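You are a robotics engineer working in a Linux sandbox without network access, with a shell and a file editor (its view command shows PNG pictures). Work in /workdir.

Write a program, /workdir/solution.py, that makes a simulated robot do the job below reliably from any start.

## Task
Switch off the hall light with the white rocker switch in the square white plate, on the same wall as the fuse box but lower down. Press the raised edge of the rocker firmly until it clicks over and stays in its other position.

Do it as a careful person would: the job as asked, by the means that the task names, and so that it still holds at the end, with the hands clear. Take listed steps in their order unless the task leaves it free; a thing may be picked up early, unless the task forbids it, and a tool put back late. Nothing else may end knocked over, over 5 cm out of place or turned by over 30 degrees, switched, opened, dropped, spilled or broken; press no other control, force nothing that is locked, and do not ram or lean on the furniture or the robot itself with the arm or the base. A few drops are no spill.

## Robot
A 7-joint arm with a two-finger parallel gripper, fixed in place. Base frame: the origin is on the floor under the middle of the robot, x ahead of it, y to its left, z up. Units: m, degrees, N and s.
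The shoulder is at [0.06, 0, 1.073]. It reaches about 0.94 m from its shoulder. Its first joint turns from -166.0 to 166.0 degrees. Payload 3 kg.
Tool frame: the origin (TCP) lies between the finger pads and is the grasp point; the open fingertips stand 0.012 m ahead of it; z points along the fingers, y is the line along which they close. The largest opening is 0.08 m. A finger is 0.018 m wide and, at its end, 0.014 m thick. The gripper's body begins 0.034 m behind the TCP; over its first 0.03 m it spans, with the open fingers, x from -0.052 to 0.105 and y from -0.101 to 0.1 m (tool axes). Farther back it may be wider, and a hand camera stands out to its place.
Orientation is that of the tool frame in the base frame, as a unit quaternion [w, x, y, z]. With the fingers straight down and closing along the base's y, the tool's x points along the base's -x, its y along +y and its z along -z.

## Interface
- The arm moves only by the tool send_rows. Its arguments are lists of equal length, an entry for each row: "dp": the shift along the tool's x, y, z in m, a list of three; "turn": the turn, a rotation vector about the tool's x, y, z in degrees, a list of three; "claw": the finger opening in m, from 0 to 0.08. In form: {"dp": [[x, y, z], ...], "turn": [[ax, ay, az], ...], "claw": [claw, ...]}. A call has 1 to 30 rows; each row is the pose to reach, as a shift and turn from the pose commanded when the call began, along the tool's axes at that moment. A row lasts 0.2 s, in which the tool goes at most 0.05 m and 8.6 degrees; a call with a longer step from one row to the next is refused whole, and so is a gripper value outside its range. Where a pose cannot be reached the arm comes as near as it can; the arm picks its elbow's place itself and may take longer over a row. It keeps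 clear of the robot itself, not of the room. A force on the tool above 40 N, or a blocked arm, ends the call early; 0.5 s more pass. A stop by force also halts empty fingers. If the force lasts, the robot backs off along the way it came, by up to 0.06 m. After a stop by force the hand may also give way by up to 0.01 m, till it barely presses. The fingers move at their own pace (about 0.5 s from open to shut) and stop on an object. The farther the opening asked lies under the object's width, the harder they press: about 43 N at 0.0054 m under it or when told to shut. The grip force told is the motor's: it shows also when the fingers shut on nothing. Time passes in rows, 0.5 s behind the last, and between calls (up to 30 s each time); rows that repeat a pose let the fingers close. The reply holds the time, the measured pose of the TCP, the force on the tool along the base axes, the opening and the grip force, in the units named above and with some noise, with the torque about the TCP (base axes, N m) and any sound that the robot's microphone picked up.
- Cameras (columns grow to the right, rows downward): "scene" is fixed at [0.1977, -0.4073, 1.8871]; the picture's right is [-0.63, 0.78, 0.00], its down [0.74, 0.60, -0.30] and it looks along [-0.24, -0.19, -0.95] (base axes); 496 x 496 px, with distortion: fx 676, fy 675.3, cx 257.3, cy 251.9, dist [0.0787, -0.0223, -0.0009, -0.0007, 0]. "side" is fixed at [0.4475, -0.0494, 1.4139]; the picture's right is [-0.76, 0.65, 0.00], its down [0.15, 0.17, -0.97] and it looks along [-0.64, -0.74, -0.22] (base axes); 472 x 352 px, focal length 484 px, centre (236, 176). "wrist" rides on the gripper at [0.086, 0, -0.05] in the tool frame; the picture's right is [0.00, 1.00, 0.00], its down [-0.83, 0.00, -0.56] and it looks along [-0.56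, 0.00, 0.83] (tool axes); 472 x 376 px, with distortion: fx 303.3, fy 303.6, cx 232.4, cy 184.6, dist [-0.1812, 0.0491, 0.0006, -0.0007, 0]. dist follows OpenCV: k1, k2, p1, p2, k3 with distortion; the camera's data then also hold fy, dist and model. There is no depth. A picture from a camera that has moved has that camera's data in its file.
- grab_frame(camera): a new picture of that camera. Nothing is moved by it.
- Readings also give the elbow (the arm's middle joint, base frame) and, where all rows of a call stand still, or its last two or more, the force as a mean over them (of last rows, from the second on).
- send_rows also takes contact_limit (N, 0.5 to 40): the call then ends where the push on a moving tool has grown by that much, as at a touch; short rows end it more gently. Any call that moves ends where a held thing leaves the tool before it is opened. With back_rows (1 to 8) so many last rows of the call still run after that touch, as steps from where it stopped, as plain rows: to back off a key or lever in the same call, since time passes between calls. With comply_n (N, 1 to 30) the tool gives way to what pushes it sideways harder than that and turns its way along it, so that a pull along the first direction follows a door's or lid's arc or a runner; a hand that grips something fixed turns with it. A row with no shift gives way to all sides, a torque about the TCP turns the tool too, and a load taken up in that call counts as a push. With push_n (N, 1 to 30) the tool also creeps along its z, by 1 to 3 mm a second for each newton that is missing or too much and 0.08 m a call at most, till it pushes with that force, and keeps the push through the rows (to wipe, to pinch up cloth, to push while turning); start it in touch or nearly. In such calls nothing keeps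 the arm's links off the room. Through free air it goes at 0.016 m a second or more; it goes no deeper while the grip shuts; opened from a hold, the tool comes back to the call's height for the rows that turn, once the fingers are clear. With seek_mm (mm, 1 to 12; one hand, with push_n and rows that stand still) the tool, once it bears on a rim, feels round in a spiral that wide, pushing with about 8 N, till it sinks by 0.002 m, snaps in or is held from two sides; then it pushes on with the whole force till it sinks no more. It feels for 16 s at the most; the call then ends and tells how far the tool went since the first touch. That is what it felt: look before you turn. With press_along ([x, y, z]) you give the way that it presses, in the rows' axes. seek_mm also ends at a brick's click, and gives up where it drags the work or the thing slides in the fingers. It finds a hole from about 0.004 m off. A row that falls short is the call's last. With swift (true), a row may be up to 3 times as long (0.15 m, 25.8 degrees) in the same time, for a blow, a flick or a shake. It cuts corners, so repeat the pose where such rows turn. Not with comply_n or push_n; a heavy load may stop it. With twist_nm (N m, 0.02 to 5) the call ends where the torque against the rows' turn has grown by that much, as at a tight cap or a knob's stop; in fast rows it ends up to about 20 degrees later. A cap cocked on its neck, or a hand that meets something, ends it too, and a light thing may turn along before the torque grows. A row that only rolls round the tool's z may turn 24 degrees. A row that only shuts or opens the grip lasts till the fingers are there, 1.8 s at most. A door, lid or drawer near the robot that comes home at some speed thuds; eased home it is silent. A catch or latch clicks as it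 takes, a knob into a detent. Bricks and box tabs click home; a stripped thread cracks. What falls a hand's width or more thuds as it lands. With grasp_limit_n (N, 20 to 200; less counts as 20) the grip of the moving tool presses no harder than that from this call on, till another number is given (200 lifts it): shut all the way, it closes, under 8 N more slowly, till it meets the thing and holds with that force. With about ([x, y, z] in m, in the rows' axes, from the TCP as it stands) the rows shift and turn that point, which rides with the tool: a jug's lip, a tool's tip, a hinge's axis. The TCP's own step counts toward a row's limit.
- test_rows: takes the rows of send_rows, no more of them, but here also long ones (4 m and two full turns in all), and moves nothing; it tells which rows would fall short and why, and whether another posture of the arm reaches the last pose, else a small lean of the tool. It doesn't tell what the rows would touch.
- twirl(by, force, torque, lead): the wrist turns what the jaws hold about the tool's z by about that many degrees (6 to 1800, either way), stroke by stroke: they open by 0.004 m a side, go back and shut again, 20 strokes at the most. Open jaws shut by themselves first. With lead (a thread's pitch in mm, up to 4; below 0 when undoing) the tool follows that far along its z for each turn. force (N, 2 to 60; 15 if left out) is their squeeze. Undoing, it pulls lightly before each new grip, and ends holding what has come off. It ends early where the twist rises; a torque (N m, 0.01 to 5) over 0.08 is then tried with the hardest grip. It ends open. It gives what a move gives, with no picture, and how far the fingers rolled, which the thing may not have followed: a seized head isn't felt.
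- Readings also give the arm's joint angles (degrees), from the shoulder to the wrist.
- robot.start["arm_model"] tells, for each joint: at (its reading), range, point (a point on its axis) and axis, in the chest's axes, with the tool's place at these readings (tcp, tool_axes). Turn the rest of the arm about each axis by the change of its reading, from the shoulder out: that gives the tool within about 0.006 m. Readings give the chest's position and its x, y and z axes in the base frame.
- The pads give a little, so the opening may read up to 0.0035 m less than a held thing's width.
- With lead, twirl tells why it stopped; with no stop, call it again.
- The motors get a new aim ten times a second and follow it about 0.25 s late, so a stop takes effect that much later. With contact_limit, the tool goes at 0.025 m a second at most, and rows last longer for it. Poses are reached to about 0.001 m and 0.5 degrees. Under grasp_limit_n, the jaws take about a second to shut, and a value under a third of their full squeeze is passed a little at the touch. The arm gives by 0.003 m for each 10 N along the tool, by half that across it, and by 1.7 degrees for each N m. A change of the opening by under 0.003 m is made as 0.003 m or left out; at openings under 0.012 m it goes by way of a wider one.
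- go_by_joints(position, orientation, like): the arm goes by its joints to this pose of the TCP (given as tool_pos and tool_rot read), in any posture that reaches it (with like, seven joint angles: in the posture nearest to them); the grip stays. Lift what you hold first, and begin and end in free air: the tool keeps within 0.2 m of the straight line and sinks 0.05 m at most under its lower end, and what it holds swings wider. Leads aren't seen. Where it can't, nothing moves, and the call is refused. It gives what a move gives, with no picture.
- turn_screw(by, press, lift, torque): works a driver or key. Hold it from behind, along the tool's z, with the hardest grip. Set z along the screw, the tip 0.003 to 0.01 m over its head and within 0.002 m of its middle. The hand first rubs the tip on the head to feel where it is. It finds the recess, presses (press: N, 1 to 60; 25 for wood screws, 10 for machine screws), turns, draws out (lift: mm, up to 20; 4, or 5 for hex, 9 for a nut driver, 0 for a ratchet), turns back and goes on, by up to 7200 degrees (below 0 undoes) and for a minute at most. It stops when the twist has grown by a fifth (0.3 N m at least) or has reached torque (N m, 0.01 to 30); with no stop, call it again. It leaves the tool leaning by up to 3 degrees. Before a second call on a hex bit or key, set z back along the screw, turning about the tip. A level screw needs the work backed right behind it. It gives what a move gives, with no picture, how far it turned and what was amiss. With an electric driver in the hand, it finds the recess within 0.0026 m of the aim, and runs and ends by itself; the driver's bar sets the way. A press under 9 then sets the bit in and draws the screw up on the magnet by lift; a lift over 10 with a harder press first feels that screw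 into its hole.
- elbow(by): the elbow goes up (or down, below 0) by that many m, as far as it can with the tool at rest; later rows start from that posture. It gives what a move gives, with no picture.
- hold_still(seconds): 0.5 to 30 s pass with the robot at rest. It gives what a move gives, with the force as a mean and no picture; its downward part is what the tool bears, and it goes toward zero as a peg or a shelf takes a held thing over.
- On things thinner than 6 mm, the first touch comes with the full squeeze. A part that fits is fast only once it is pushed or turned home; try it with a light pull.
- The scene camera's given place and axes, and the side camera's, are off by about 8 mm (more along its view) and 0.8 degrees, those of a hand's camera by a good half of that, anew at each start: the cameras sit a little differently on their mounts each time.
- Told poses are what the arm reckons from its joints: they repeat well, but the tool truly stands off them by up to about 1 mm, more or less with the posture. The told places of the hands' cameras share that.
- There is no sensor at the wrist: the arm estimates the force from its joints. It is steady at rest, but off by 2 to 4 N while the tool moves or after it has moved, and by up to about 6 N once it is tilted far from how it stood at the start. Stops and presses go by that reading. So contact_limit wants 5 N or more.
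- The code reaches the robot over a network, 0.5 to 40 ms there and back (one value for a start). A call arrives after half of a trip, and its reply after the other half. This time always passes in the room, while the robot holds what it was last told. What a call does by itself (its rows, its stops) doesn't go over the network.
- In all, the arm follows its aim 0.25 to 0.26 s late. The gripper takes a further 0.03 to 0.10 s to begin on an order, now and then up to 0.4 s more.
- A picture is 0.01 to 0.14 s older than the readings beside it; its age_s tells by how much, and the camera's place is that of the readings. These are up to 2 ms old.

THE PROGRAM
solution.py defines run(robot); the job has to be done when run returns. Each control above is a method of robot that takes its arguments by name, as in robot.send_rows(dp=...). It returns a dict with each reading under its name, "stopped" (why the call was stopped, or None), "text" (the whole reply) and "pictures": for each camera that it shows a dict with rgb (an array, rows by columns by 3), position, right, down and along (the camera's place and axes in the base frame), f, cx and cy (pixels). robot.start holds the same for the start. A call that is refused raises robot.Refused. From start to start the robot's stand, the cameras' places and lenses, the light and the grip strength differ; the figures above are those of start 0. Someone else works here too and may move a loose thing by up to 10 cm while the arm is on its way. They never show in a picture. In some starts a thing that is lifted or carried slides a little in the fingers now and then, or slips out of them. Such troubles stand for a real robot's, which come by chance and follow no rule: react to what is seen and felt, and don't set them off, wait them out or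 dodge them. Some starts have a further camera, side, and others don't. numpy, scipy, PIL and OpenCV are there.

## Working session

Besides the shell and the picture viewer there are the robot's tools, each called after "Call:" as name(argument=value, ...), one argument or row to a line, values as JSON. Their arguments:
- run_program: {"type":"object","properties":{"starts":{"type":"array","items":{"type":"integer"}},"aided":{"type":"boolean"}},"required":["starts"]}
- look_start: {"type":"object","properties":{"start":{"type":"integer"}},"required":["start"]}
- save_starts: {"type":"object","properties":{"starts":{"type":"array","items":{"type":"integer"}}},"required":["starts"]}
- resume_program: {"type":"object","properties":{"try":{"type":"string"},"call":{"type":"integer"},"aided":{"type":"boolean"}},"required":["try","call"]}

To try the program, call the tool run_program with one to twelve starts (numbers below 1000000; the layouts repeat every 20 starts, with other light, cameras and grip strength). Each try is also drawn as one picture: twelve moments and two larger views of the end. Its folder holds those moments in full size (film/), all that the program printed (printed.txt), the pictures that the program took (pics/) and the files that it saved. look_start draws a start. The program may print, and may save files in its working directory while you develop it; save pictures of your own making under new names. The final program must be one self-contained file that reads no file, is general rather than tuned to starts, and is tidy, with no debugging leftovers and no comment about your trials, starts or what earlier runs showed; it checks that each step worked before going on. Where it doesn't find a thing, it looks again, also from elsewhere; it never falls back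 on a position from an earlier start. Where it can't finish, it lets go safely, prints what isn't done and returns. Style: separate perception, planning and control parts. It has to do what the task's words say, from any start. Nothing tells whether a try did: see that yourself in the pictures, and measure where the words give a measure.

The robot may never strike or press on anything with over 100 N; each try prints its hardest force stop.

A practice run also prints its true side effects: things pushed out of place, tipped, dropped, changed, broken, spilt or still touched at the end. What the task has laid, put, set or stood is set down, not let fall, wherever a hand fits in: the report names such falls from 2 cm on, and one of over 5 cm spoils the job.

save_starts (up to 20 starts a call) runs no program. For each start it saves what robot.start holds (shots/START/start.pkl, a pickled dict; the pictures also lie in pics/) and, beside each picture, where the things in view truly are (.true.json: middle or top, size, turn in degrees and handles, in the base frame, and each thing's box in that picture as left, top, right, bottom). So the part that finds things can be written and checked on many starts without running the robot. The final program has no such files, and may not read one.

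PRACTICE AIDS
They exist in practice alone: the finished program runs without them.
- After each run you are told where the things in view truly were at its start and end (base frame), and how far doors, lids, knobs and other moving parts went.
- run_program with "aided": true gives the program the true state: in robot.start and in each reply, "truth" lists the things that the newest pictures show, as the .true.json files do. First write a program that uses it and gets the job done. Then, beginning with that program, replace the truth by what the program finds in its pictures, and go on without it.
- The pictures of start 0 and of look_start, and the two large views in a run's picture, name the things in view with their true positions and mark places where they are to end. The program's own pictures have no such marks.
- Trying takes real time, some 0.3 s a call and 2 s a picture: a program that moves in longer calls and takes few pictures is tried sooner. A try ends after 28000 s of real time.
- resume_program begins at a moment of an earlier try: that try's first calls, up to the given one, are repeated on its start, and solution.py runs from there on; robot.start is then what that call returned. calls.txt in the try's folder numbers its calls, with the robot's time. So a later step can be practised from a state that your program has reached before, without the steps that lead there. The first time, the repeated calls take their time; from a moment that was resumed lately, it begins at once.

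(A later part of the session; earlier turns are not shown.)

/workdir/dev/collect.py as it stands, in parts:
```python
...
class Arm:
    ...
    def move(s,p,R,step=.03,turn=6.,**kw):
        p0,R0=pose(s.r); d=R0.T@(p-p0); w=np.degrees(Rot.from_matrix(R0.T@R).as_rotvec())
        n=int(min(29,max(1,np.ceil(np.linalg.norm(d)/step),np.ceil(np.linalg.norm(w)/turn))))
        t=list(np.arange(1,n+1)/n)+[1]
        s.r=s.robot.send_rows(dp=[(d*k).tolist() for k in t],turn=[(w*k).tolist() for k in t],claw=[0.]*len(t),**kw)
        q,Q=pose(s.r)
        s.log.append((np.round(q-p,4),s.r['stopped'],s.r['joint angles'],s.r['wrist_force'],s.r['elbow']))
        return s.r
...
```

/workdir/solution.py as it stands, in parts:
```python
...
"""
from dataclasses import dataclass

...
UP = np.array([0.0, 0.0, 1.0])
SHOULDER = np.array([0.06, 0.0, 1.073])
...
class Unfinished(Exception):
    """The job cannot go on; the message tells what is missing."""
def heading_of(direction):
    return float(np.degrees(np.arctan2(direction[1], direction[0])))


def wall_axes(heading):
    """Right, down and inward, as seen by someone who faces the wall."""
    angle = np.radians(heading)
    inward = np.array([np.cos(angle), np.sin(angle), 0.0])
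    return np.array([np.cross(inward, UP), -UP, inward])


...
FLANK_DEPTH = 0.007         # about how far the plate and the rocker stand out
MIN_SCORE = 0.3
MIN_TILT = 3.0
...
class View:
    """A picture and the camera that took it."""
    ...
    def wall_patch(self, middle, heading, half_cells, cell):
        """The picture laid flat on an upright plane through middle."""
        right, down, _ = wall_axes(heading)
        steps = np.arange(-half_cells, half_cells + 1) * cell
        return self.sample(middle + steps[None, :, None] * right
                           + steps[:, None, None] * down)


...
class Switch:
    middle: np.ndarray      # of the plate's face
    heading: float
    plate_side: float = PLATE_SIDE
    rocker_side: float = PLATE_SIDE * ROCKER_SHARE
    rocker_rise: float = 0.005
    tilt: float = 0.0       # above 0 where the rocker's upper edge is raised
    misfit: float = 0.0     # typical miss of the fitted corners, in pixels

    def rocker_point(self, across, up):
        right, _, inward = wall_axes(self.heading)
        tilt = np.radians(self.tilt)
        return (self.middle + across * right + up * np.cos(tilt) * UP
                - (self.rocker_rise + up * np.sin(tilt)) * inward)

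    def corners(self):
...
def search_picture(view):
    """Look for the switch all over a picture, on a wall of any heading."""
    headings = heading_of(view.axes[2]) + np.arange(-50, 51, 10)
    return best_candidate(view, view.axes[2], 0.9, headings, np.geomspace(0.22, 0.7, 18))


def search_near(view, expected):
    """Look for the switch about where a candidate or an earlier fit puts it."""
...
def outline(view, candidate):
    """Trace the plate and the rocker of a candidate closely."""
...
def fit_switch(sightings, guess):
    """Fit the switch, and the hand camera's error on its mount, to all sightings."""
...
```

```bash
cd /workdir; python3 - <<'E'
s=open('solution.py').read()
s=s.replace("MIN_SCORE = 0.3","MIN_SCORE = 0.4")
s=s.replace("from dataclasses import dataclass","from dataclasses import dataclass, replace")
s=s.replace("    misfit: float = 0.0     # typical miss of the fitted corners, in pixels","    misfit: float = 0.0     # mean miss of the traced sides, in units of their doubt")
s+='''

def wall_brightness(view, switch):
    """Median log brightness of the wall around the switch."""
    patch, seen = view.wall_patch(switch.middle, switch.heading, 25, 0.004)
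    return float(np.median(patch[seen]))


# ----------------------------------------------------------------------------
# Planning
# ----------------------------------------------------------------------------

SURVEY_RADIUS = 0.42        # of the tool from the shoulder, well inside its reach
SURVEY_LEVELS = ((0.18, 50), (0.26, 32))    # height over the shoulder, pitch
SURVEY_PANS = (0, 30, -30, 60, -60)
PARALLAX = 15               # between the two lines of sight to a candidate
CLOSE_LOOKS = (             # camera distance, the tool's pitch and its rolls
    (0.20, 25, (-50, 50, 0)),
    (0.24, 35, (35, -35, 0)),
    (0.18, 20, (-65, 65, 0)),
)
PRESS_PITCHES = (25, 35, 15)
PRESS_LEVER = 0.37          # from the rocker's middle, as a share of its side
FINGERTIP_EDGE = np.array([-0.009, 0.0, 0.012])     # leads when the tool dips


@dataclass
class Pose:
    position: np.ndarray
    axes: np.ndarray        # columns: the tool's x, y and z

    def shifted(self, shift):
        return Pose(self.position + shift, self.axes)


def tool_axes(heading, pitch, roll=0.0):
    """Fingers along the heading and dipped by pitch; unrolled, the camera is below."""
    ahead, dip = wall_axes(heading)[2], np.radians(pitch)
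    z = np.cos(dip) * ahead - np.sin(dip) * UP
    x = -np.sin(dip) * ahead - np.cos(dip) * UP
    rolled = Rotation.from_euler("z", roll, degrees=True).as_matrix()
    return np.column_stack([x, np.cross(z, x), z]) @ rolled


class Planner:
    """Tool poses for searching, looking and pressing."""

    def __init__(self, tool, hand_view, scene_view):
        self.camera_place = tool.axes.T @ (hand_view.position - tool.position)
        self.camera_sight = tool.axes.T @ hand_view.axes[2]
        # The fixed camera is aimed at the workplace, so the search begins there.
        sight = scene_view.axes[2]
        watched = scene_view.position + sight * (sight @ (tool.position - scene_view.position))
        self.first_heading = heading_of(watched - SHOULDER)

    def survey_poses(self):
        for height, pitch in SURVEY_LEVELS:
            for pan in SURVEY_PANS:
                heading = self.first_heading + pan
                place = SHOULDER + SURVEY_RADIUS * wall_axes(heading)[2] + height * UP
                yield Pose(place, tool_axes(heading, pitch))

    def look_at(self, point, distance, axes):
        return Pose(point - axes @ (self.camera_place + distance * self.camera_sight), axes)

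    def second_look(self, view, candidate):
        """As far from the candidate as before, but a step toward its front."""
        sight = candidate.middle - view.position
        distance, heading = np.linalg.norm(sight), heading_of(sight)
        side = np.copysign(1, np.sin(np.radians(candidate.heading - heading)))
        pitch = np.degrees(np.arcsin(-sight[2] / distance) + np.arccos(self.camera_sight[2]))
        return self.look_at(candidate.middle, distance,
                            tool_axes(heading + side * PARALLAX, pitch))

    def close_looks(self, switch, distance, pitch, rolls):
        """Rolling the hand shows the rocker's slant and the camera's mounting error."""
        return [self.look_at(switch.middle, distance, tool_axes(switch.heading, pitch, roll))
                for roll in rolls]

    @staticmethod
    def touch_poses(switch):
        """Poses that put the fingertips on the raised edge, the best one first."""
        spot = switch.rocker_point(0, switch.raised_edge * PRESS_LEVER * switch.rocker_side)
        for pitch in PRESS_PITCHES:
            axes = tool_axes(switch.heading, pitch)
            yield Pose(spot - axes @ FINGERTIP_EDGE, axes)


# ----------------------------------------------------------------------------
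# Control
# ----------------------------------------------------------------------------

ROW_SHIFT, ROW_TURN, MAX_ROWS = 0.03, 6.0, 30
STAND_OFF = 0.04            # before the rocker, where a press begins and ends
CREEP_FROM = 0.01           # before the rocker, where the small steps begin
CREEP_STEP = 0.0015
CREEP_LIMIT = 0.04          # takes in the rocker's travel and the arm's give
SEATING_PUSH, MAX_PUSH = 4.0, 35.0


class Arm:
    """Moves the tool with shut fingers and keeps the latest readings."""

    def __init__(self, robot):
        self.robot = robot
        self.reading = robot.start
        self.clicks = 0
        self.way_out = None

    @property
    def pose(self):
        w, x, y, z = self.reading["tool_rot"]
        return Pose(np.array(self.reading["tool_pos"]),
                    Rotation.from_quat([x, y, z, w]).as_matrix())

    def look(self):
        return View(self.robot.grab_frame(camera="wrist")["pictures"]["wrist"])

    def way_to(self, goal):
        """The shift and the turn to a pose, in the tool's axes."""
        here = self.pose
        turn = Rotation.from_matrix(here.axes.T @ goal.axes).as_rotvec(degrees=True)
        return here.axes.T @ (goal.position - here.position), turn

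    def send(self, shift, turn, shares, **limits):
        """Run rows at these shares of a shift and a turn; tell if all of them ran."""
        self.reading = self.robot.send_rows(dp=np.outer(shares, shift).tolist(),
                                            turn=np.outer(shares, turn).tolist(),
                                            claw=[0.0] * len(shares), **limits)
        self.clicks += "click" in str(self.reading.get("heard"))
        return not self.reading["stopped"]

    def glide(self, goal, row_shift=ROW_SHIFT, **limits):
        shift, turn = self.way_to(goal)
        rows = int(max(np.linalg.norm(shift) / row_shift, np.linalg.norm(turn) / ROW_TURN)) + 1
        sent = min(rows, MAX_ROWS - 1)
        shares = np.r_[1:sent + 1, sent] / rows
        if not self.send(shift, turn, shares, **limits):
            return False
        return sent == rows or self.glide(goal, row_shift, **limits)

    def move(self, goal):
        """Go to a pose through free air and tell if the tool got there."""
        origin = self.pose
        if not self.glide(goal):
            if not self.glide(origin):
                raise Unfinished("the arm is blocked")
            return False
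        shift, turn = self.way_to(goal)
        return np.linalg.norm(shift) < 0.004 and np.linalg.norm(turn) < 3

    def press(self, touch, inward):
        """From the stand-off, push in small steps until it clicks; tell if it did."""
        clicks_before = self.clicks
        resting = np.array(self.reading["wrist_force"])
        self.way_out = touch.shifted(-STAND_OFF * inward)
        self.glide(touch.shifted(-CREEP_FROM * inward), row_shift=0.002, contact_limit=10)
        for _ in range(round(CREEP_LIMIT / CREEP_STEP)):
            push = (resting - self.reading["wrist_force"]) @ inward
            if push > (SEATING_PUSH if self.clicks > clicks_before else MAX_PUSH):
                break
            if not self.send(self.pose.axes.T @ inward * CREEP_STEP, np.zeros(3),
                             [1 / 3, 2 / 3, 1]):
                break
        self.withdraw()
        return self.clicks > clicks_before

    def withdraw(self):
        """Take the fingers straight off the switch, if they are at it."""
        way_out, self.way_out = self.way_out, None
        if way_out and not self.glide(way_out, row_shift=0.01):
            raise Unfinished("the hand does not come clear of the switch")


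# ----------------------------------------------------------------------------
# The job
# ----------------------------------------------------------------------------

PRESS_TRIES = 3
DARKER_BY = 0.25            # in log brightness


def sight_switch(arm, pose, expected):
    """Look from a pose; give the picture and what it shows of the switch."""
    arm.move(pose)
    view = arm.look()
    candidate = search_near(view, expected)
    return view, [outline(view, candidate)] if candidate else []


def find_switch(arm, planner):
    """Pan along the walls until two views agree on a switch within reach."""
    for pose in planner.survey_poses():
        arm.move(pose)
        view = arm.look()
        candidate = search_picture(view)
        if not candidate:
            continue
        _, second = sight_switch(arm, planner.second_look(view, candidate), candidate)
        if second:
            sightings = [outline(view, candidate)] + second
            switch = fit_switch(sightings, candidate)
            if switch.plausible:
                return switch, sightings
    raise Unfinished("no rocker switch was found within reach")


def inspect_switch(arm, planner, expected, earlier=()):
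    """Look closely until the rocker's slant is clear.

    Gives the fitted switch, or None, and the brightness of the wall around it.
    """
    close, brightness = [], []
    for distance, pitch, rolls in CLOSE_LOOKS:
        for pose in planner.close_looks(expected, distance, pitch, rolls):
            view, found = sight_switch(arm, pose, expected)
            close += found
            brightness.append(wall_brightness(view, expected))
        if len(close) >= 3:
            switch = fit_switch([*earlier, *close], expected)
            if switch.plausible and switch.raised_edge:
                return switch, np.median(brightness)
    return None, np.median(brightness)


def press_raised_edge(arm, planner, switch):
    """Press once and tell if the rocker clicked."""
    inward = wall_axes(switch.heading)[2]
    for touch in planner.touch_poses(switch):
        if arm.move(touch.shifted(-STAND_OFF * inward)):
            if arm.reading["finger_gap"] > 0.005:
                raise Unfinished("the fingers do not shut")
            return arm.press(touch, inward)
    raise Unfinished("the rocker is out of reach")


def switch_light_off(arm, planner):
    switch, sightings = find_switch(arm, planner)
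    switch, lit = inspect_switch(arm, planner, switch, sightings)
    if not switch:
        raise Unfinished("the rocker's raised edge could not be made out")
    print(f"Switch at {np.round(switch.middle, 3)}, rocker slanted by {switch.tilt:.1f} degrees.")
    for _ in range(PRESS_TRIES):
        clicked = press_raised_edge(arm, planner, switch)
        after, brightness = inspect_switch(arm, planner, switch)
        flipped = after is not None and after.raised_edge == -switch.raised_edge
        darker = bool(brightness < lit - DARKER_BY)
        print(f"Click heard: {clicked}; rocker seen over: {flipped}; hall darker: {darker}.")
        if clicked + flipped + darker >= 2:
            return
        if after and not (clicked or darker):
            switch = replace(switch, tilt=after.tilt)
    raise Unfinished("the rocker did not stay in its other position")


def run(robot):
    arm = Arm(robot)
    pictures = robot.start["pictures"]
    planner = Planner(arm.pose, View(pictures["wrist"]), View(pictures["scene"]))
    try:
        try:
            switch_light_off(arm, planner)
        finally:
            arm.withdraw()
    except (Unfinished, robot.Refused) as reason:
        print(f"Not done: the hall light is not known to be off, as {reason}.")
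    else:
        print("Done: the hall light is off and the hand is clear.")
'''
open('solution.py','w').write(s)
E
python3 -c "import runpy; runpy.run_path('solution.py')"
```

```text
(no output)
```

Call:
run_program(
  starts=[2,4,9],
)

```text
start 2: the program ran to its end; ended at 32 s after 20 calls; force stops 2, the hardest at 40 N; side effects: none; picture: runs/006_start2/film.png
truly, at the start (base frame, m): hall light switch middle [0.03, -0.728, 1.12], turned to 7.0 degrees (shut -7.0, open 7.0)
truly, at the end (base frame, m): hall light switch middle [0.03, -0.728, 1.12], turned to -7.0 degrees (shut -7.0, open 7.0)
truly, parts that move: hall light switch turns from -7 (shut) to 7 (open) degrees: 7 at the start, -7 to 7 on the way, -7 at the end
Switch at [ 0.03  -0.735  1.12 ], rocker slanted by 6.8 degrees.
Not done: the hall light is not known to be off, as the hand does not come clear of the switch.

start 4: the program ran to its end; ended at 44 s after 28 calls; force stops 0; side effects: none; picture: runs/006_start4/film.png
truly, at the start (base frame, m): hall light switch middle [0.03, -0.778, 1.12], turned to 7.0 degrees (shut -7.0, open 7.0)
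truly, at the end (base frame, m): hall light switch middle [0.03, -0.778, 1.12], turned to -7.0 degrees (shut -7.0, open 7.0)
truly, parts that move: hall light switch turns from -7 (shut) to 7 (open) degrees: 7 at the start, -7 to 7 on the way, -7 at the end
Switch at [ 0.031 -0.784  1.121], rocker slanted by 7.2 degrees.
Click heard: True; rocker seen over: True; hall darker: True.
Done: the hall light is off and the hand is clear.

start 9: the program ran to its end; ended at 44 s after 28 calls; force stops 0; side effects: none; picture: runs/006_start9/film.png
truly, at the start (base frame, m): hall light switch middle [0.08, -0.728, 1.12], turned to 7.0 degrees (shut -7.0, open 7.0)
truly, at the end (base frame, m): hall light switch middle [0.08, -0.728, 1.12], turned to -7.0 degrees (shut -7.0, open 7.0)
truly, parts that move: hall light switch turns from -7 (shut) to 7 (open) degrees: 7 at the start, -7 to 7 on the way, -7 at the end
Switch at [ 0.08  -0.733  1.121], rocker slanted by 7.2 degrees.
Click heard: True; rocker seen over: True; hall darker: True.
Done: the hall light is off and the hand is clear.
```

```bash
cd /workdir; cat runs/006_start2/calls.txt; echo; cat runs/006_start4/calls.txt | sed -n 11,23p; ls runs/006_start2 runs/006_start2/film
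```

```text
1 4.1 s send_rows
2 4.1 s grab_frame
3 7.5 s send_rows
4 7.5 s grab_frame
5 10.6 s send_rows
6 10.6 s grab_frame
7 15.6 s send_rows
8 15.6 s grab_frame
9 18.2 s send_rows
10 18.2 s grab_frame
11 19.5 s send_rows
12 23.2 s send_rows
13 24.3 s send_rows
14 25.4 s send_rows
15 26.5 s send_rows
16 27.6 s send_rows
17 28.7 s send_rows
18 29.8 s send_rows
19 31.1 s send_rows
20 31.7 s send_rows

11 18.8 s send_rows
12 22.7 s send_rows
13 23.8 s send_rows
14 24.9 s send_rows
15 26.0 s send_rows
16 27.1 s send_rows
17 28.2 s send_rows
18 29.3 s send_rows
19 30.4 s send_rows
20 31.5 s send_rows
21 32.6 s send_rows
22 34.3 s send_rows
23 36.8 s send_rows
runs/006_start2:
calls.txt
film
film.png
pics
printed.txt
solution.py

runs/006_start2/film:
00_0s.png
01_0s.png
02_8s.png
03_8s.png
04_16s.png
05_16s.png
06_23s.png
07_23s.png
08_29s.png
09_29s.png
10_32s.png
11_32s.png
```

View /workdir/runs/006_start2/film.png

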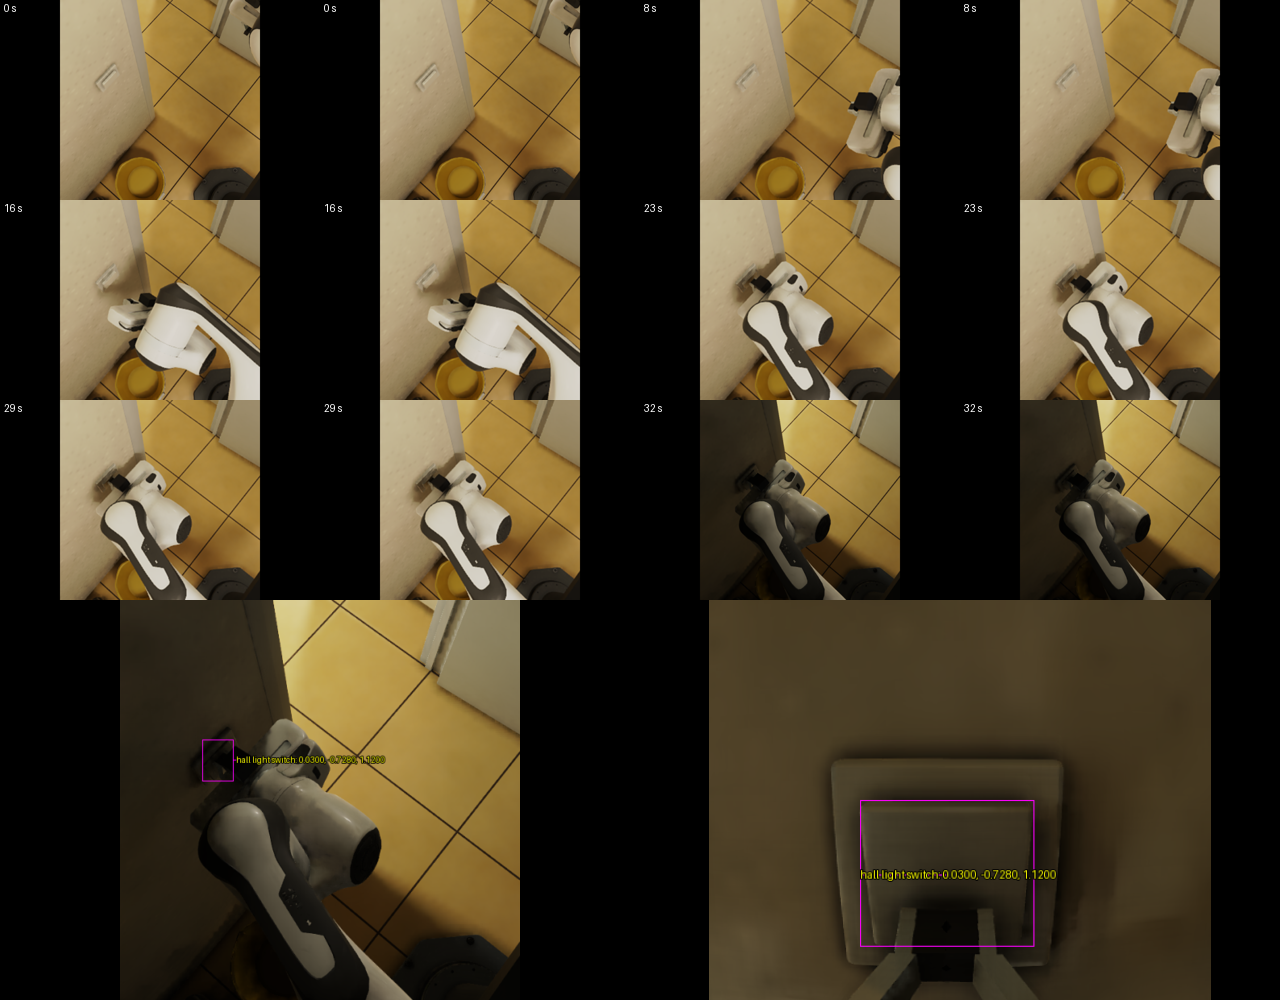

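```bash
cd /workdir; cp solution.py dev/v1.py; cat >> solution.py <<'E'


def run(robot):
    arm = Arm(robot)
    def rep():
        r=arm.reading
        print(r['time_s'],r['tool_pos'],r['wrist_force'],r['wrist_torque'],r['joint angles'],r['finger_gap'],r['gripper_force'],r.get('heard'),r['stopped'])
    rep()
    inward=np.array([0,-1.,0])
    for i in range(5):
        arm.send(arm.pose.axes.T @ inward * CREEP_STEP, np.zeros(3),[1 / 3, 2 / 3, 1]); rep()
        if arm.reading['stopped']: break
    for i in range(3):
        arm.glide(arm.pose.shifted(-.03*inward),row_shift=.01); rep()
E
```

```text
(no output)
```

Call:
resume_program(
  try="runs/006_start2",
  call=15,
)

```text
start 2: the program ran to its end; ended at 35 s after 7 calls; force stops 2, the hardest at 40 N; side effects: none; picture: runs/007_start2/film.png
truly, at the start (base frame, m): hall light switch middle [0.03, -0.728, 1.12], turned to 7.0 degrees (shut -7.0, open 7.0)
truly, at the end (base frame, m): hall light switch middle [0.03, -0.728, 1.12], turned to -7.0 degrees (shut -7.0, open 7.0)
truly, parts that move: hall light switch turns from -7 (shut) to 7 (open) degrees: 7 at the start, -7 to 7 on the way, -7 at the end
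26.5 [0.0304, -0.7058, 1.1372] [1.6, 1.9, -1.3] [-0.68, 0.39, 0.18] [-26.3, 29.2, -69.0, 107.7, 119.1, 15.2, -95.9] 0.0 22.1 None None
27.6 [0.0303, -0.7067, 1.1371] [2.3, 2.0, -1.0] [-0.58, 0.55, 0.07] [-26.6, 29.4, -68.9, 107.5, 119.0, 15.3, -95.7] 0.0 22.9 None None
28.7 [0.0302, -0.7072, 1.1374] [2.0, 6.3, -0.7] [-0.41, 0.49, 0.06] [-26.7, 29.5, -68.8, 107.4, 118.8, 15.2, -95.4] 0.0 22.7 None None
29.8 [0.0299, -0.7103, 1.1376] [1.3, 0.6, -0.1] [-0.23, 0.43, 0.21] [-27.3, 29.9, -68.4, 106.9, 118.5, 15.4, -94.9] 0.0 23.2 click None
31.1 [0.0308, -0.7109, 1.1382] [0.8, 1.3, 0.8] [-0.35, 0.29, 0.28] [-27.4, 30.0, -68.3, 106.7, 118.7, 15.6, -94.9] 0.0 0.1 None stopped in row 3: the force on the tool passed its limit at 40 N (the readings are from after the stop); the commanded pose is now the measured one
31.7 [0.0302, -0.7115, 1.1375] [1.1, 0.4, 0.3] [-0.3, 0.39, 0.2] [-27.5, 30.1, -68.3, 106.6, 118.5, 15.6, -94.7] 0.0 0.0 None stopped in row 1: the force on the tool passed its limit at 40 N (the readings are from after the stop); the commanded pose is now the measured one
33.2 [0.0302, -0.6814, 1.1378] [2.3, 0.0, -1.3] [-0.35, 0.34, 0.03] [-20.5, 25.2, -73.3, 112.0, 122.0, 13.9, -101.4] 0.0 0.1 None None
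34.7 [0.0298, -0.6516, 1.1377] [1.6, 0.1, -0.1] [-0.22, 0.19, -0.08] [-10.9, 20.5, -81.1, 116.9, 125.9, 12.0, -108.5] 0.0 0.1 None None
```

```bash
cd /workdir; cp dev/v1.py solution.py; cat >> solution.py <<'E'


def run(robot):
    arm = Arm(robot)
    def rep():
        r=arm.reading
        print(r['time_s'],r['tool_pos'],r['wrist_force'],r['joint angles'],r.get('heard'),(r['stopped'] or '')[:20])
    rep()
    inward=np.array([0,-1.,0])
    for i in range(14):
        arm.send(arm.pose.axes.T @ inward * .0008, np.zeros(3),[.25,.5,.75, 1]); rep()
        if arm.reading['stopped'] or arm.reading['wrist_force'][1]>14: break
    arm.send(arm.pose.axes.T @ inward * -.008, np.zeros(3),np.arange(1,9)/8); rep()
    arm.glide(arm.pose.shifted(-.03*inward),row_shift=.01); rep()
E
```

```text
(no output)
```

Call:
resume_program(
  try="runs/006_start2",
  call=15,
)

```text
start 2: the program ran to its end; ended at 47 s after 15 calls; force stops 0; side effects: none; picture: runs/008_start2/film.png
truly, at the start (base frame, m): hall light switch middle [0.03, -0.728, 1.12], turned to 7.0 degrees (shut -7.0, open 7.0)
truly, at the end (base frame, m): hall light switch middle [0.03, -0.728, 1.12], turned to -7.0 degrees (shut -7.0, open 7.0)
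truly, parts that move: hall light switch turns from -7 (shut) to 7 (open) degrees: 7 at the start, -7 to 7 on the way, -7 at the end
26.5 [0.0304, -0.7058, 1.1372] [1.6, 1.9, -1.3] [-26.3, 29.2, -69.0, 107.7, 119.1, 15.2, -95.9] None 
27.8 [0.0307, -0.7065, 1.1372] [1.5, 2.0, -0.7] [-26.5, 29.4, -68.9, 107.5, 119.0, 15.2, -95.8] None 
29.1 [0.0302, -0.7067, 1.1373] [2.6, 3.9, -0.7] [-26.6, 29.4, -68.9, 107.5, 119.0, 15.3, -95.7] None 
30.4 [0.0302, -0.7069, 1.1373] [2.8, 6.7, -1.1] [-26.6, 29.4, -68.8, 107.5, 118.9, 15.3, -95.6] None 
31.7 [0.0305, -0.7073, 1.1376] [2.2, 8.5, -1.2] [-26.7, 29.5, -68.8, 107.4, 118.8, 15.2, -95.5] None 
33.0 [0.0295, -0.7102, 1.1376] [2.9, 0.7, -1.6] [-27.3, 29.9, -68.4, 106.9, 118.5, 15.4, -94.9] click 
34.3 [0.0305, -0.7108, 1.1375] [2.7, 1.6, -1.0] [-27.4, 30.0, -68.3, 106.8, 118.5, 15.4, -94.8] None 
35.6 [0.0306, -0.7108, 1.1375] [2.7, 1.6, -1.0] [-27.4, 30.0, -68.3, 106.8, 118.5, 15.4, -94.8] None 
36.9 [0.0307, -0.7116, 1.1377] [1.0, 2.4, 0.2] [-27.6, 30.2, -68.2, 106.6, 118.3, 15.5, -94.6] None 
38.2 [0.0307, -0.7116, 1.1377] [1.5, 4.8, 1.8] [-27.6, 30.2, -68.2, 106.6, 118.5, 15.5, -94.7] None 
39.5 [0.0307, -0.7116, 1.1377] [1.5, 5.0, 1.7] [-27.6, 30.2, -68.3, 106.6, 118.6, 15.5, -94.7] None 
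40.8 [0.0307, -0.7116, 1.1377] [2.3, 9.6, 1.4] [-27.6, 30.3, -68.2, 106.6, 118.5, 15.5, -94.7] None 
42.1 [0.0307, -0.7116, 1.1377] [1.7, 12.1, 1.3] [-27.6, 30.3, -68.2, 106.5, 118.5, 15.5, -94.6] None 
43.5 [0.0307, -0.7116, 1.1377] [3.0, 14.1, 1.2] [-27.7, 30.3, -68.2, 106.5, 118.4, 15.6, -94.6] None 
45.6 [0.0309, -0.7078, 1.1365] [0.5, 0.6, -1.5] [-26.8, 29.7, -68.8, 107.3, 119.0, 15.4, -95.5] None 
47.1 [0.0304, -0.6775, 1.1366] [0.9, 0.4, -0.4] [-19.4, 24.8, -74.1, 112.6, 122.5, 13.6, -102.2] None
```

```bash
cd /workdir; cp dev/v1.py solution.py; python3 - <<'E'
s=open('solution.py').read()
s=s.replace('''CREEP_STEP = 0.0015
''','''CREEP_STEP = 0.0008         # slow, since the rocker ends on a hard stop
''').replace("SEATING_PUSH, MAX_PUSH = 4.0, 35.0","MAX_PUSH = 35.0\nWITHDRAW_TRIES = 3")
a=s.index("    def press(self"); b=s.index("# ------",a)
s=s[:a]+'''    def press(self, touch, inward):
        """From the stand-off, push in small steps until it clicks; tell if it did."""
        self.heard_click = False
        self.way_out = touch.shifted(-STAND_OFF * inward)
        resting = np.array(self.reading["wrist_force"])
        self.glide(touch.shifted(-CREEP_FROM * inward), row_shift=0.002, contact_limit=10)
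        step = self.pose.axes.T @ inward * CREEP_STEP
        for _ in range(round(CREEP_LIMIT / CREEP_STEP)):
            push = (resting - self.reading["wrist_force"]) @ inward
            if self.heard_click or push > MAX_PUSH:
                break
            if not self.send(step, np.zeros(3), [0.25, 0.5, 0.75, 1.0]):
                break
        self.withdraw()
        return self.heard_click

    def withdraw(self):
        """Take the fingers slowly straight off the switch, if they are at it."""
        way_out, self.way_out = self.way_out, None
        if way_out is None:
            return
        for _ in range(WITHDRAW_TRIES):
            if self.glide(way_out, row_shift=0.0015):
                return
        raise Unfinished("the hand does not come clear of the switch")


'''+s[b:]
s=s.replace("self.clicks = 0","self.heard_click = False").replace('self.clicks += "click"','self.heard_click |= "click"')
open('solution.py','w').write(s)
E
cp solution.py dev/v2.py; cat >> solution.py <<'E'


_run = run
def run(robot):
    global search_picture, inspect_switch
    x = round(robot.start['tool_pos'][0], 2)
    case = {-0.05: 'twice', -0.22: 'wrong', 0.33: 'none', -0.26: 'off-', 0.25: 'off+'}[x]
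    print('case', case)
    _sp = search_picture
    def sp(v):
        k = _sp(v); print(' survey', round(heading_of(v.axes[2])), k and (round(k.score, 2), k.middle.round(2)))
        return None if case == 'none' else k
    search_picture = sp
    _press = Arm.press
    _send = Arm.send
    def send(self, *a, **k):
        ok = _send(self, *a, **k)
        self.peak = max(getattr(self, 'peak', 0), self.reading['wrist_force'][1])
        if not ok: print('  stop', self.reading['stopped'])
        return ok
    Arm.send = send
    def press(self, *a):
        self.peak = 0; r = _press(self, *a); print('  peak', self.peak); return r
    Arm.press = press
    _mv = Arm.move
    def mv(self, g):
        ok = _mv(self, g)
        if not ok: print('  short', self.way_to(g), self.reading['joint angles'])
        return ok
    Arm.move = mv
    if case == 'twice':
        arm = Arm(robot); p = robot.start['pictures']
        pl = Planner(arm.pose, View(p['wrist']), View(p['scene']))
        for i in range(3): switch_light_off(arm, pl)
        return
    if case == 'wrong':
        _in = inspect_switch
        def ins(arm, pl, e, earlier=()):
            s, b = _in(arm, pl, e, earlier)
            return (replace(s, tilt=-s.tilt) if earlier else s), b
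        inspect_switch = ins
    if case.startswith('off'):
        _i = Planner.__init__
        def init(self, *a):
            _i(self, *a); self.first_heading = -90 + (50 if case == 'off+' else -50)
        Planner.__init__ = init
    _run(robot)
E
```

```text
(no output)
```

Call:
run_program(
  starts=[0,2,7,10,5],
  aided=true,
)

```text
start 0: the program ran to its end; ended at 195 s after 110 calls; force stops 0; side effects: none; picture: runs/009_start0/film.png
truly, at the start (base frame, m): hall light switch middle [0.08, -0.728, 1.12], turned to 7.0 degrees (shut -7.0, open 7.0)
truly, at the end (base frame, m): hall light switch middle [0.08, -0.728, 1.12], turned to -7.0 degrees (shut -7.0, open 7.0)
truly, parts that move: hall light switch turns from -7 (shut) to 7 (open) degrees: 7 at the start, -7 to 7 on the way, -7 at the end; fuse box oven breaker turns from -28 (shut) to 28 (open) degrees: 28 at the start, 28 to 28 on the way, 28 at the end; fuse box cover turns from 0 (shut) to 100 (open) degrees: -0 at the start, -0 to -0 on the way, -0 at the end
case twice
 survey -91 (0.9, array([ 0.08, -0.74,  1.13]))
Switch at [ 0.08  -0.733  1.12 ], rocker slanted by 7.3 degrees.
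  peak 4.8
Click heard: True; rocker seen over: True; hall darker: True.
 survey -91 (0.54, array([ 0.07, -0.8 ,  1.12]))
 survey -62 None
 survey -121 None
 survey -31 None
 survey -152 None
 survey -91 (0.57, array([ 0.07, -0.74,  1.12]))
Switch at [ 0.079 -0.732  1.121], rocker slanted by -6.4 degrees.
  peak 7.6
Click heard: True; rocker seen over: True; hall darker: False.
 survey -91 (0.89, array([ 0.08, -0.75,  1.13]))
Switch at [ 0.079 -0.733  1.12 ], rocker slanted by 7.4 degrees.
  peak 6.0
Click heard: True; rocker seen over: True; hall darker: True.

start 2: the program ran to its end; ended at 105 s after 64 calls; force stops 0; side effects: none; picture: runs/009_start2/film.png
truly, at the start (base frame, m): hall light switch middle [0.03, -0.728, 1.12], turned to 7.0 degrees (shut -7.0, open 7.0)
truly, at the end (base frame, m): hall light switch middle [0.03, -0.728, 1.12], turned to -6.9 degrees (shut -7.0, open 7.0)
truly, parts that move: hall light switch turns from -7 (shut) to 7 (open) degrees: 7 at the start, -6.9 to 7 on the way, -6.9 at the end
case wrong
 survey -95 (0.9, array([ 0.03, -0.76,  1.12]))
Switch at [ 0.03  -0.735  1.12 ], rocker slanted by -5.4 degrees.
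  peak 36.9
Click heard: False; rocker seen over: True; hall darker: False.
  peak 6.5
Click heard: True; rocker seen over: True; hall darker: True.
Done: the hall light is off and the hand is clear.

start 7: the program ran to its end; ended at 52 s after 20 calls; force stops 0; side effects: none; picture: runs/009_start7/film.png
truly, at the start (base frame, m): hall light switch middle [0.03, -0.778, 1.12], turned to 7.0 degrees (shut -7.0, open 7.0); fuse box oven breaker middle [0.46, -0.697, 1.379], turned to 28.0 degrees (shut -28.0, open 28.0); fuse box cover middle [0.55, -0.676, 1.357], turned to -0.0 degrees (shut 0.0, open 100.0)
truly, at the end (base frame, m): hall light switch middle [0.03, -0.778, 1.12], turned to 7.0 degrees (shut -7.0, open 7.0)
truly, parts that move: hall light switch turns from -7 (shut) to 7 (open) degrees: 7 at the start, 7 to 7 on the way, 7 at the end; fuse box oven breaker turns from -28 (shut) to 28 (open) degrees: 28 at the start, 28 to 28 on the way, 28 at the end; fuse box cover turns from 0 (shut) to 100 (open) degrees: -0 at the start, -0 to -0 on the way, -0 at the end
case none
 survey -82 (0.84, array([ 0.03, -0.79,  1.12]))
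 survey -51 None
 survey -112 (0.86, array([ 0.03, -0.77,  1.13]))
 survey -21 None
 survey -142 None
 survey -82 (0.88, array([ 0.03, -0.78,  1.12]))
 survey -51 None
 survey -111 (0.85, array([ 0.04, -0.81,  1.11]))
 survey -22 None
 survey -142 None
Not done: the hall light is not known to be off, as no rocker switch was found within reach.

start 10: the program ran to its end; ended at 61 s after 34 calls; force stops 0; side effects: none; picture: runs/009_start10/film.png
truly, at the start (base frame, m): hall light switch middle [0.03, -0.778, 1.12], turned to 7.0 degrees (shut -7.0, open 7.0)
truly, at the end (base frame, m): hall light switch middle [0.03, -0.778, 1.12], turned to -6.9 degrees (shut -7.0, open 7.0)
truly, parts that move: hall light switch turns from -7 (shut) to 7 (open) degrees: 7 at the start, -6.9 to 7 on the way, -6.9 at the end
case off-
 survey -140 None
 survey -110 (0.86, array([ 0.03, -0.8 ,  1.11]))
Switch at [ 0.03  -0.783  1.121], rocker slanted by 5.0 degrees.
  peak 0.8
Click heard: True; rocker seen over: True; hall darker: True.
Done: the hall light is off and the hand is clear.

start 5: the program ran to its end; ended at 79 s after 42 calls; force stops 0; side effects: none; picture: runs/009_start5/film.png
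truly, at the start (base frame, m): hall light switch middle [0.03, -0.728, 1.12], turned to 7.0 degrees (shut -7.0, open 7.0); fuse box cover middle [0.55, -0.626, 1.357], turned to -0.0 degrees (shut 0.0, open 100.0)
truly, at the end (base frame, m): hall light switch middle [0.03, -0.728, 1.12], turned to -6.9 degrees (shut -7.0, open 7.0)
truly, parts that move: hall light switch turns from -7 (shut) to 7 (open) degrees: 7 at the start, -6.9 to 7 on the way, -6.9 at the end; fuse box cover turns from 0 (shut) to 100 (open) degrees: -0 at the start, -0 to -0 on the way, -0 at the end; fuse box oven breaker turns from -28 (shut) to 28 (open) degrees: 28 at the start, 28 to 28 on the way, 28 at the end
case off+
 survey -40 None
 survey -10 None
 survey -70 None
 survey 20 None
 survey -100 (0.85, array([ 0.03, -0.75,  1.12]))
Switch at [ 0.029 -0.732  1.122], rocker slanted by 6.2 degrees.
  peak 1.0
Click heard: True; rocker seen over: True; hall darker: True.
Done: the hall light is off and the hand is clear.
```

```bash
cd /workdir; cp dev/v2.py solution.py
```

```text
(no output)
```

Call:
run_program(
  starts=[123,226,333,434,535,636,737,838,941,1042,1149,1259],
)

```text
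start 123: the program ran to its end; ended at 56 s after 33 calls; force stops 0; side effects: none; picture: runs/010_start123/film.png
truly, at the start (base frame, m): hall light switch middle [0.08, -0.728, 1.12], turned to 7.0 degrees (shut -7.0, open 7.0)
truly, at the end (base frame, m): hall light switch middle [0.08, -0.728, 1.12], turned to -6.9 degrees (shut -7.0, open 7.0)
truly, parts that move: hall light switch turns from -7 (shut) to 7 (open) degrees: 7 at the start, -6.9 to 7 on the way, -6.9 at the end
Switch at [ 0.081 -0.734  1.12 ], rocker slanted by 6.9 degrees.
Click heard: True; rocker seen over: True; hall darker: True.
Done: the hall light is off and the hand is clear.

start 226: the program ran to its end; ended at 58 s after 35 calls; force stops 0; side effects: none; picture: runs/010_start226/film.png
truly, at the start (base frame, m): hall light switch middle [0.08, -0.728, 1.12], turned to 7.0 degrees (shut -7.0, open 7.0)
truly, at the end (base frame, m): hall light switch middle [0.08, -0.728, 1.12], turned to -6.9 degrees (shut -7.0, open 7.0)
truly, parts that move: hall light switch turns from -7 (shut) to 7 (open) degrees: 7 at the start, -6.9 to 7 on the way, -6.9 at the end
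Switch at [ 0.08  -0.732  1.121], rocker slanted by 7.4 degrees.
Click heard: True; rocker seen over: True; hall darker: True.
Done: the hall light is off and the hand is clear.

start 333: the program ran to its end; ended at 62 s after 37 calls; force stops 0; side effects: none; picture: runs/010_start333/film.png
truly, at the start (base frame, m): hall light switch middle [0.03, -0.728, 1.12], turned to 7.0 degrees (shut -7.0, open 7.0)
truly, at the end (base frame, m): hall light switch middle [0.03, -0.728, 1.12], turned to -7.0 degrees (shut -7.0, open 7.0)
truly, parts that move: hall light switch turns from -7 (shut) to 7 (open) degrees: 7 at the start, -7 to 7 on the way, -7 at the end
Switch at [ 0.029 -0.735  1.12 ], rocker slanted by 7.2 degrees.
Click heard: True; rocker seen over: True; hall darker: True.
Done: the hall light is off and the hand is clear.

start 434: the program ran to its end; ended at 56 s after 33 calls; force stops 0; side effects: none; picture: runs/010_start434/film.png
truly, at the start (base frame, m): hall light switch middle [0.03, -0.778, 1.12], turned to 7.0 degrees (shut -7.0, open 7.0)
truly, at the end (base frame, m): hall light switch middle [0.03, -0.778, 1.12], turned to -7.0 degrees (shut -7.0, open 7.0)
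truly, parts that move: hall light switch turns from -7 (shut) to 7 (open) degrees: 7 at the start, -7 to 7 on the way, -7 at the end
Switch at [ 0.027 -0.783  1.121], rocker slanted by 7.7 degrees.
Click heard: True; rocker seen over: True; hall darker: True.
Done: the hall light is off and the hand is clear.

start 535: the program ran to its end; ended at 51 s after 30 calls; force stops 0; side effects: none; picture: runs/010_start535/film.png
truly, at the start (base frame, m): hall light switch middle [0.03, -0.728, 1.12], turned to 7.0 degrees (shut -7.0, open 7.0); fuse box cover middle [0.55, -0.627, 1.357], turned to -0.0 degrees (shut 0.0, open 100.0)
truly, at the end (base frame, m): hall light switch middle [0.03, -0.728, 1.12], turned to -7.0 degrees (shut -7.0, open 7.0)
truly, parts that move: hall light switch turns from -7 (shut) to 7 (open) degrees: 7 at the start, -7 to 7 on the way, -7 at the end; fuse box cover turns from 0 (shut) to 100 (open) degrees: -0 at the start, -0 to -0 on the way, -0 at the end
Switch at [ 0.031 -0.736  1.119], rocker slanted by 7.3 degrees.
Click heard: True; rocker seen over: True; hall darker: True.
Done: the hall light is off and the hand is clear.

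start 636: the program ran to its end; ended at 53 s after 30 calls; force stops 0; side effects: none; picture: runs/010_start636/film.png
truly, at the start (base frame, m): hall light switch middle [0.03, -0.778, 1.12], turned to 7.0 degrees (shut -7.0, open 7.0)
truly, at the end (base frame, m): hall light switch middle [0.03, -0.778, 1.12], turned to -7.0 degrees (shut -7.0, open 7.0)
truly, parts that move: hall light switch turns from -7 (shut) to 7 (open) degrees: 7 at the start, -7 to 7 on the way, -7 at the end
Switch at [ 0.03  -0.784  1.119], rocker slanted by 4.9 degrees.
Click heard: True; rocker seen over: True; hall darker: True.
Done: the hall light is off and the hand is clear.

start 737: the program ran to its end; ended at 56 s after 33 calls; force stops 0; side effects: none; picture: runs/010_start737/film.png
truly, at the start (base frame, m): hall light switch middle [0.03, -0.728, 1.12], turned to 7.0 degrees (shut -7.0, open 7.0)
truly, at the end (base frame, m): hall light switch middle [0.03, -0.728, 1.12], turned to -7.0 degrees (shut -7.0, open 7.0)
truly, parts that move: hall light switch turns from -7 (shut) to 7 (open) degrees: 7 at the start, -7 to 7 on the way, -7 at the end
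Switch at [ 0.029 -0.734  1.12 ], rocker slanted by 6.8 degrees.
Click heard: True; rocker seen over: True; hall darker: True.
Done: the hall light is off and the hand is clear.

start 838: the program ran to its end; ended at 55 s after 32 calls; force stops 0; side effects: none; picture: runs/010_start838/film.png
truly, at the start (base frame, m): hall light switch middle [0.03, -0.778, 1.12], turned to 7.0 degrees (shut -7.0, open 7.0)
truly, at the end (base frame, m): hall light switch middle [0.03, -0.778, 1.12], turned to -6.9 degrees (shut -7.0, open 7.0)
truly, parts that move: hall light switch turns from -7 (shut) to 7 (open) degrees: 7 at the start, -6.9 to 7 on the way, -6.9 at the end
Switch at [ 0.03  -0.785  1.12 ], rocker slanted by 6.6 degrees.
Click heard: True; rocker seen over: True; hall darker: True.
Done: the hall light is off and the hand is clear.

start 941: the program ran to its end; ended at 62 s after 38 calls; force stops 0; side effects: none; picture: runs/010_start941/film.png
truly, at the start (base frame, m): hall light switch middle [0.03, -0.778, 1.12], turned to 7.0 degrees (shut -7.0, open 7.0)
truly, at the end (base frame, m): hall light switch middle [0.03, -0.778, 1.12], turned to -6.9 degrees (shut -7.0, open 7.0)
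truly, parts that move: hall light switch turns from -7 (shut) to 7 (open) degrees: 7 at the start, -6.9 to 7 on the way, -6.9 at the end
Switch at [ 0.03  -0.779  1.122], rocker slanted by 6.9 degrees.
Click heard: True; rocker seen over: True; hall darker: True.
Done: the hall light is off and the hand is clear.

start 1042: the program ran to its end; ended at 65 s after 39 calls; force stops 0; side effects: none; picture: runs/010_start1042/film.png
truly, at the start (base frame, m): hall light switch middle [0.03, -0.728, 1.12], turned to 7.0 degrees (shut -7.0, open 7.0); fuse box cover middle [0.55, -0.626, 1.357], turned to -0.0 degrees (shut 0.0, open 100.0)
truly, at the end (base frame, m): hall light switch middle [0.03, -0.728, 1.12], turned to -6.9 degrees (shut -7.0, open 7.0)
truly, parts that move: hall light switch turns from -7 (shut) to 7 (open) degrees: 7 at the start, -6.9 to 7 on the way, -6.9 at the end; fuse box cover turns from 0 (shut) to 100 (open) degrees: -0 at the start, -0 to -0 on the way, -0 at the end
Switch at [ 0.032 -0.734  1.12 ], rocker slanted by 7.3 degrees.
Click heard: True; rocker seen over: True; hall darker: True.
Done: the hall light is off and the hand is clear.

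start 1149: the program ran to its end; ended at 55 s after 33 calls; force stops 0; side effects: none; picture: runs/010_start1149/film.png
truly, at the start (base frame, m): hall light switch middle [0.08, -0.728, 1.12], turned to 7.0 degrees (shut -7.0, open 7.0)
truly, at the end (base frame, m): hall light switch middle [0.08, -0.728, 1.12], turned to -7.0 degrees (shut -7.0, open 7.0)
truly, parts that move: hall light switch turns from -7 (shut) to 7 (open) degrees: 7 at the start, -7 to 7 on the way, -7 at the end
Switch at [ 0.08  -0.732  1.121], rocker slanted by 6.5 degrees.
Click heard: True; rocker seen over: True; hall darker: True.
Done: the hall light is off and the hand is clear.

start 1259: the program ran to its end; ended at 56 s after 33 calls; force stops 0; side effects: none; picture: runs/010_start1259/film.png
truly, at the start (base frame, m): hall light switch middle [0.03, -0.728, 1.12], turned to 7.0 degrees (shut -7.0, open 7.0)
truly, at the end (base frame, m): hall light switch middle [0.03, -0.728, 1.12], turned to -6.9 degrees (shut -7.0, open 7.0)
truly, parts that move: hall light switch turns from -7 (shut) to 7 (open) degrees: 7 at the start, -6.9 to 7 on the way, -6.9 at the end
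Switch at [ 0.031 -0.733  1.12 ], rocker slanted by 6.3 degrees.
Click heard: True; rocker seen over: True; hall darker: True.
Done: the hall light is off and the hand is clear.
```

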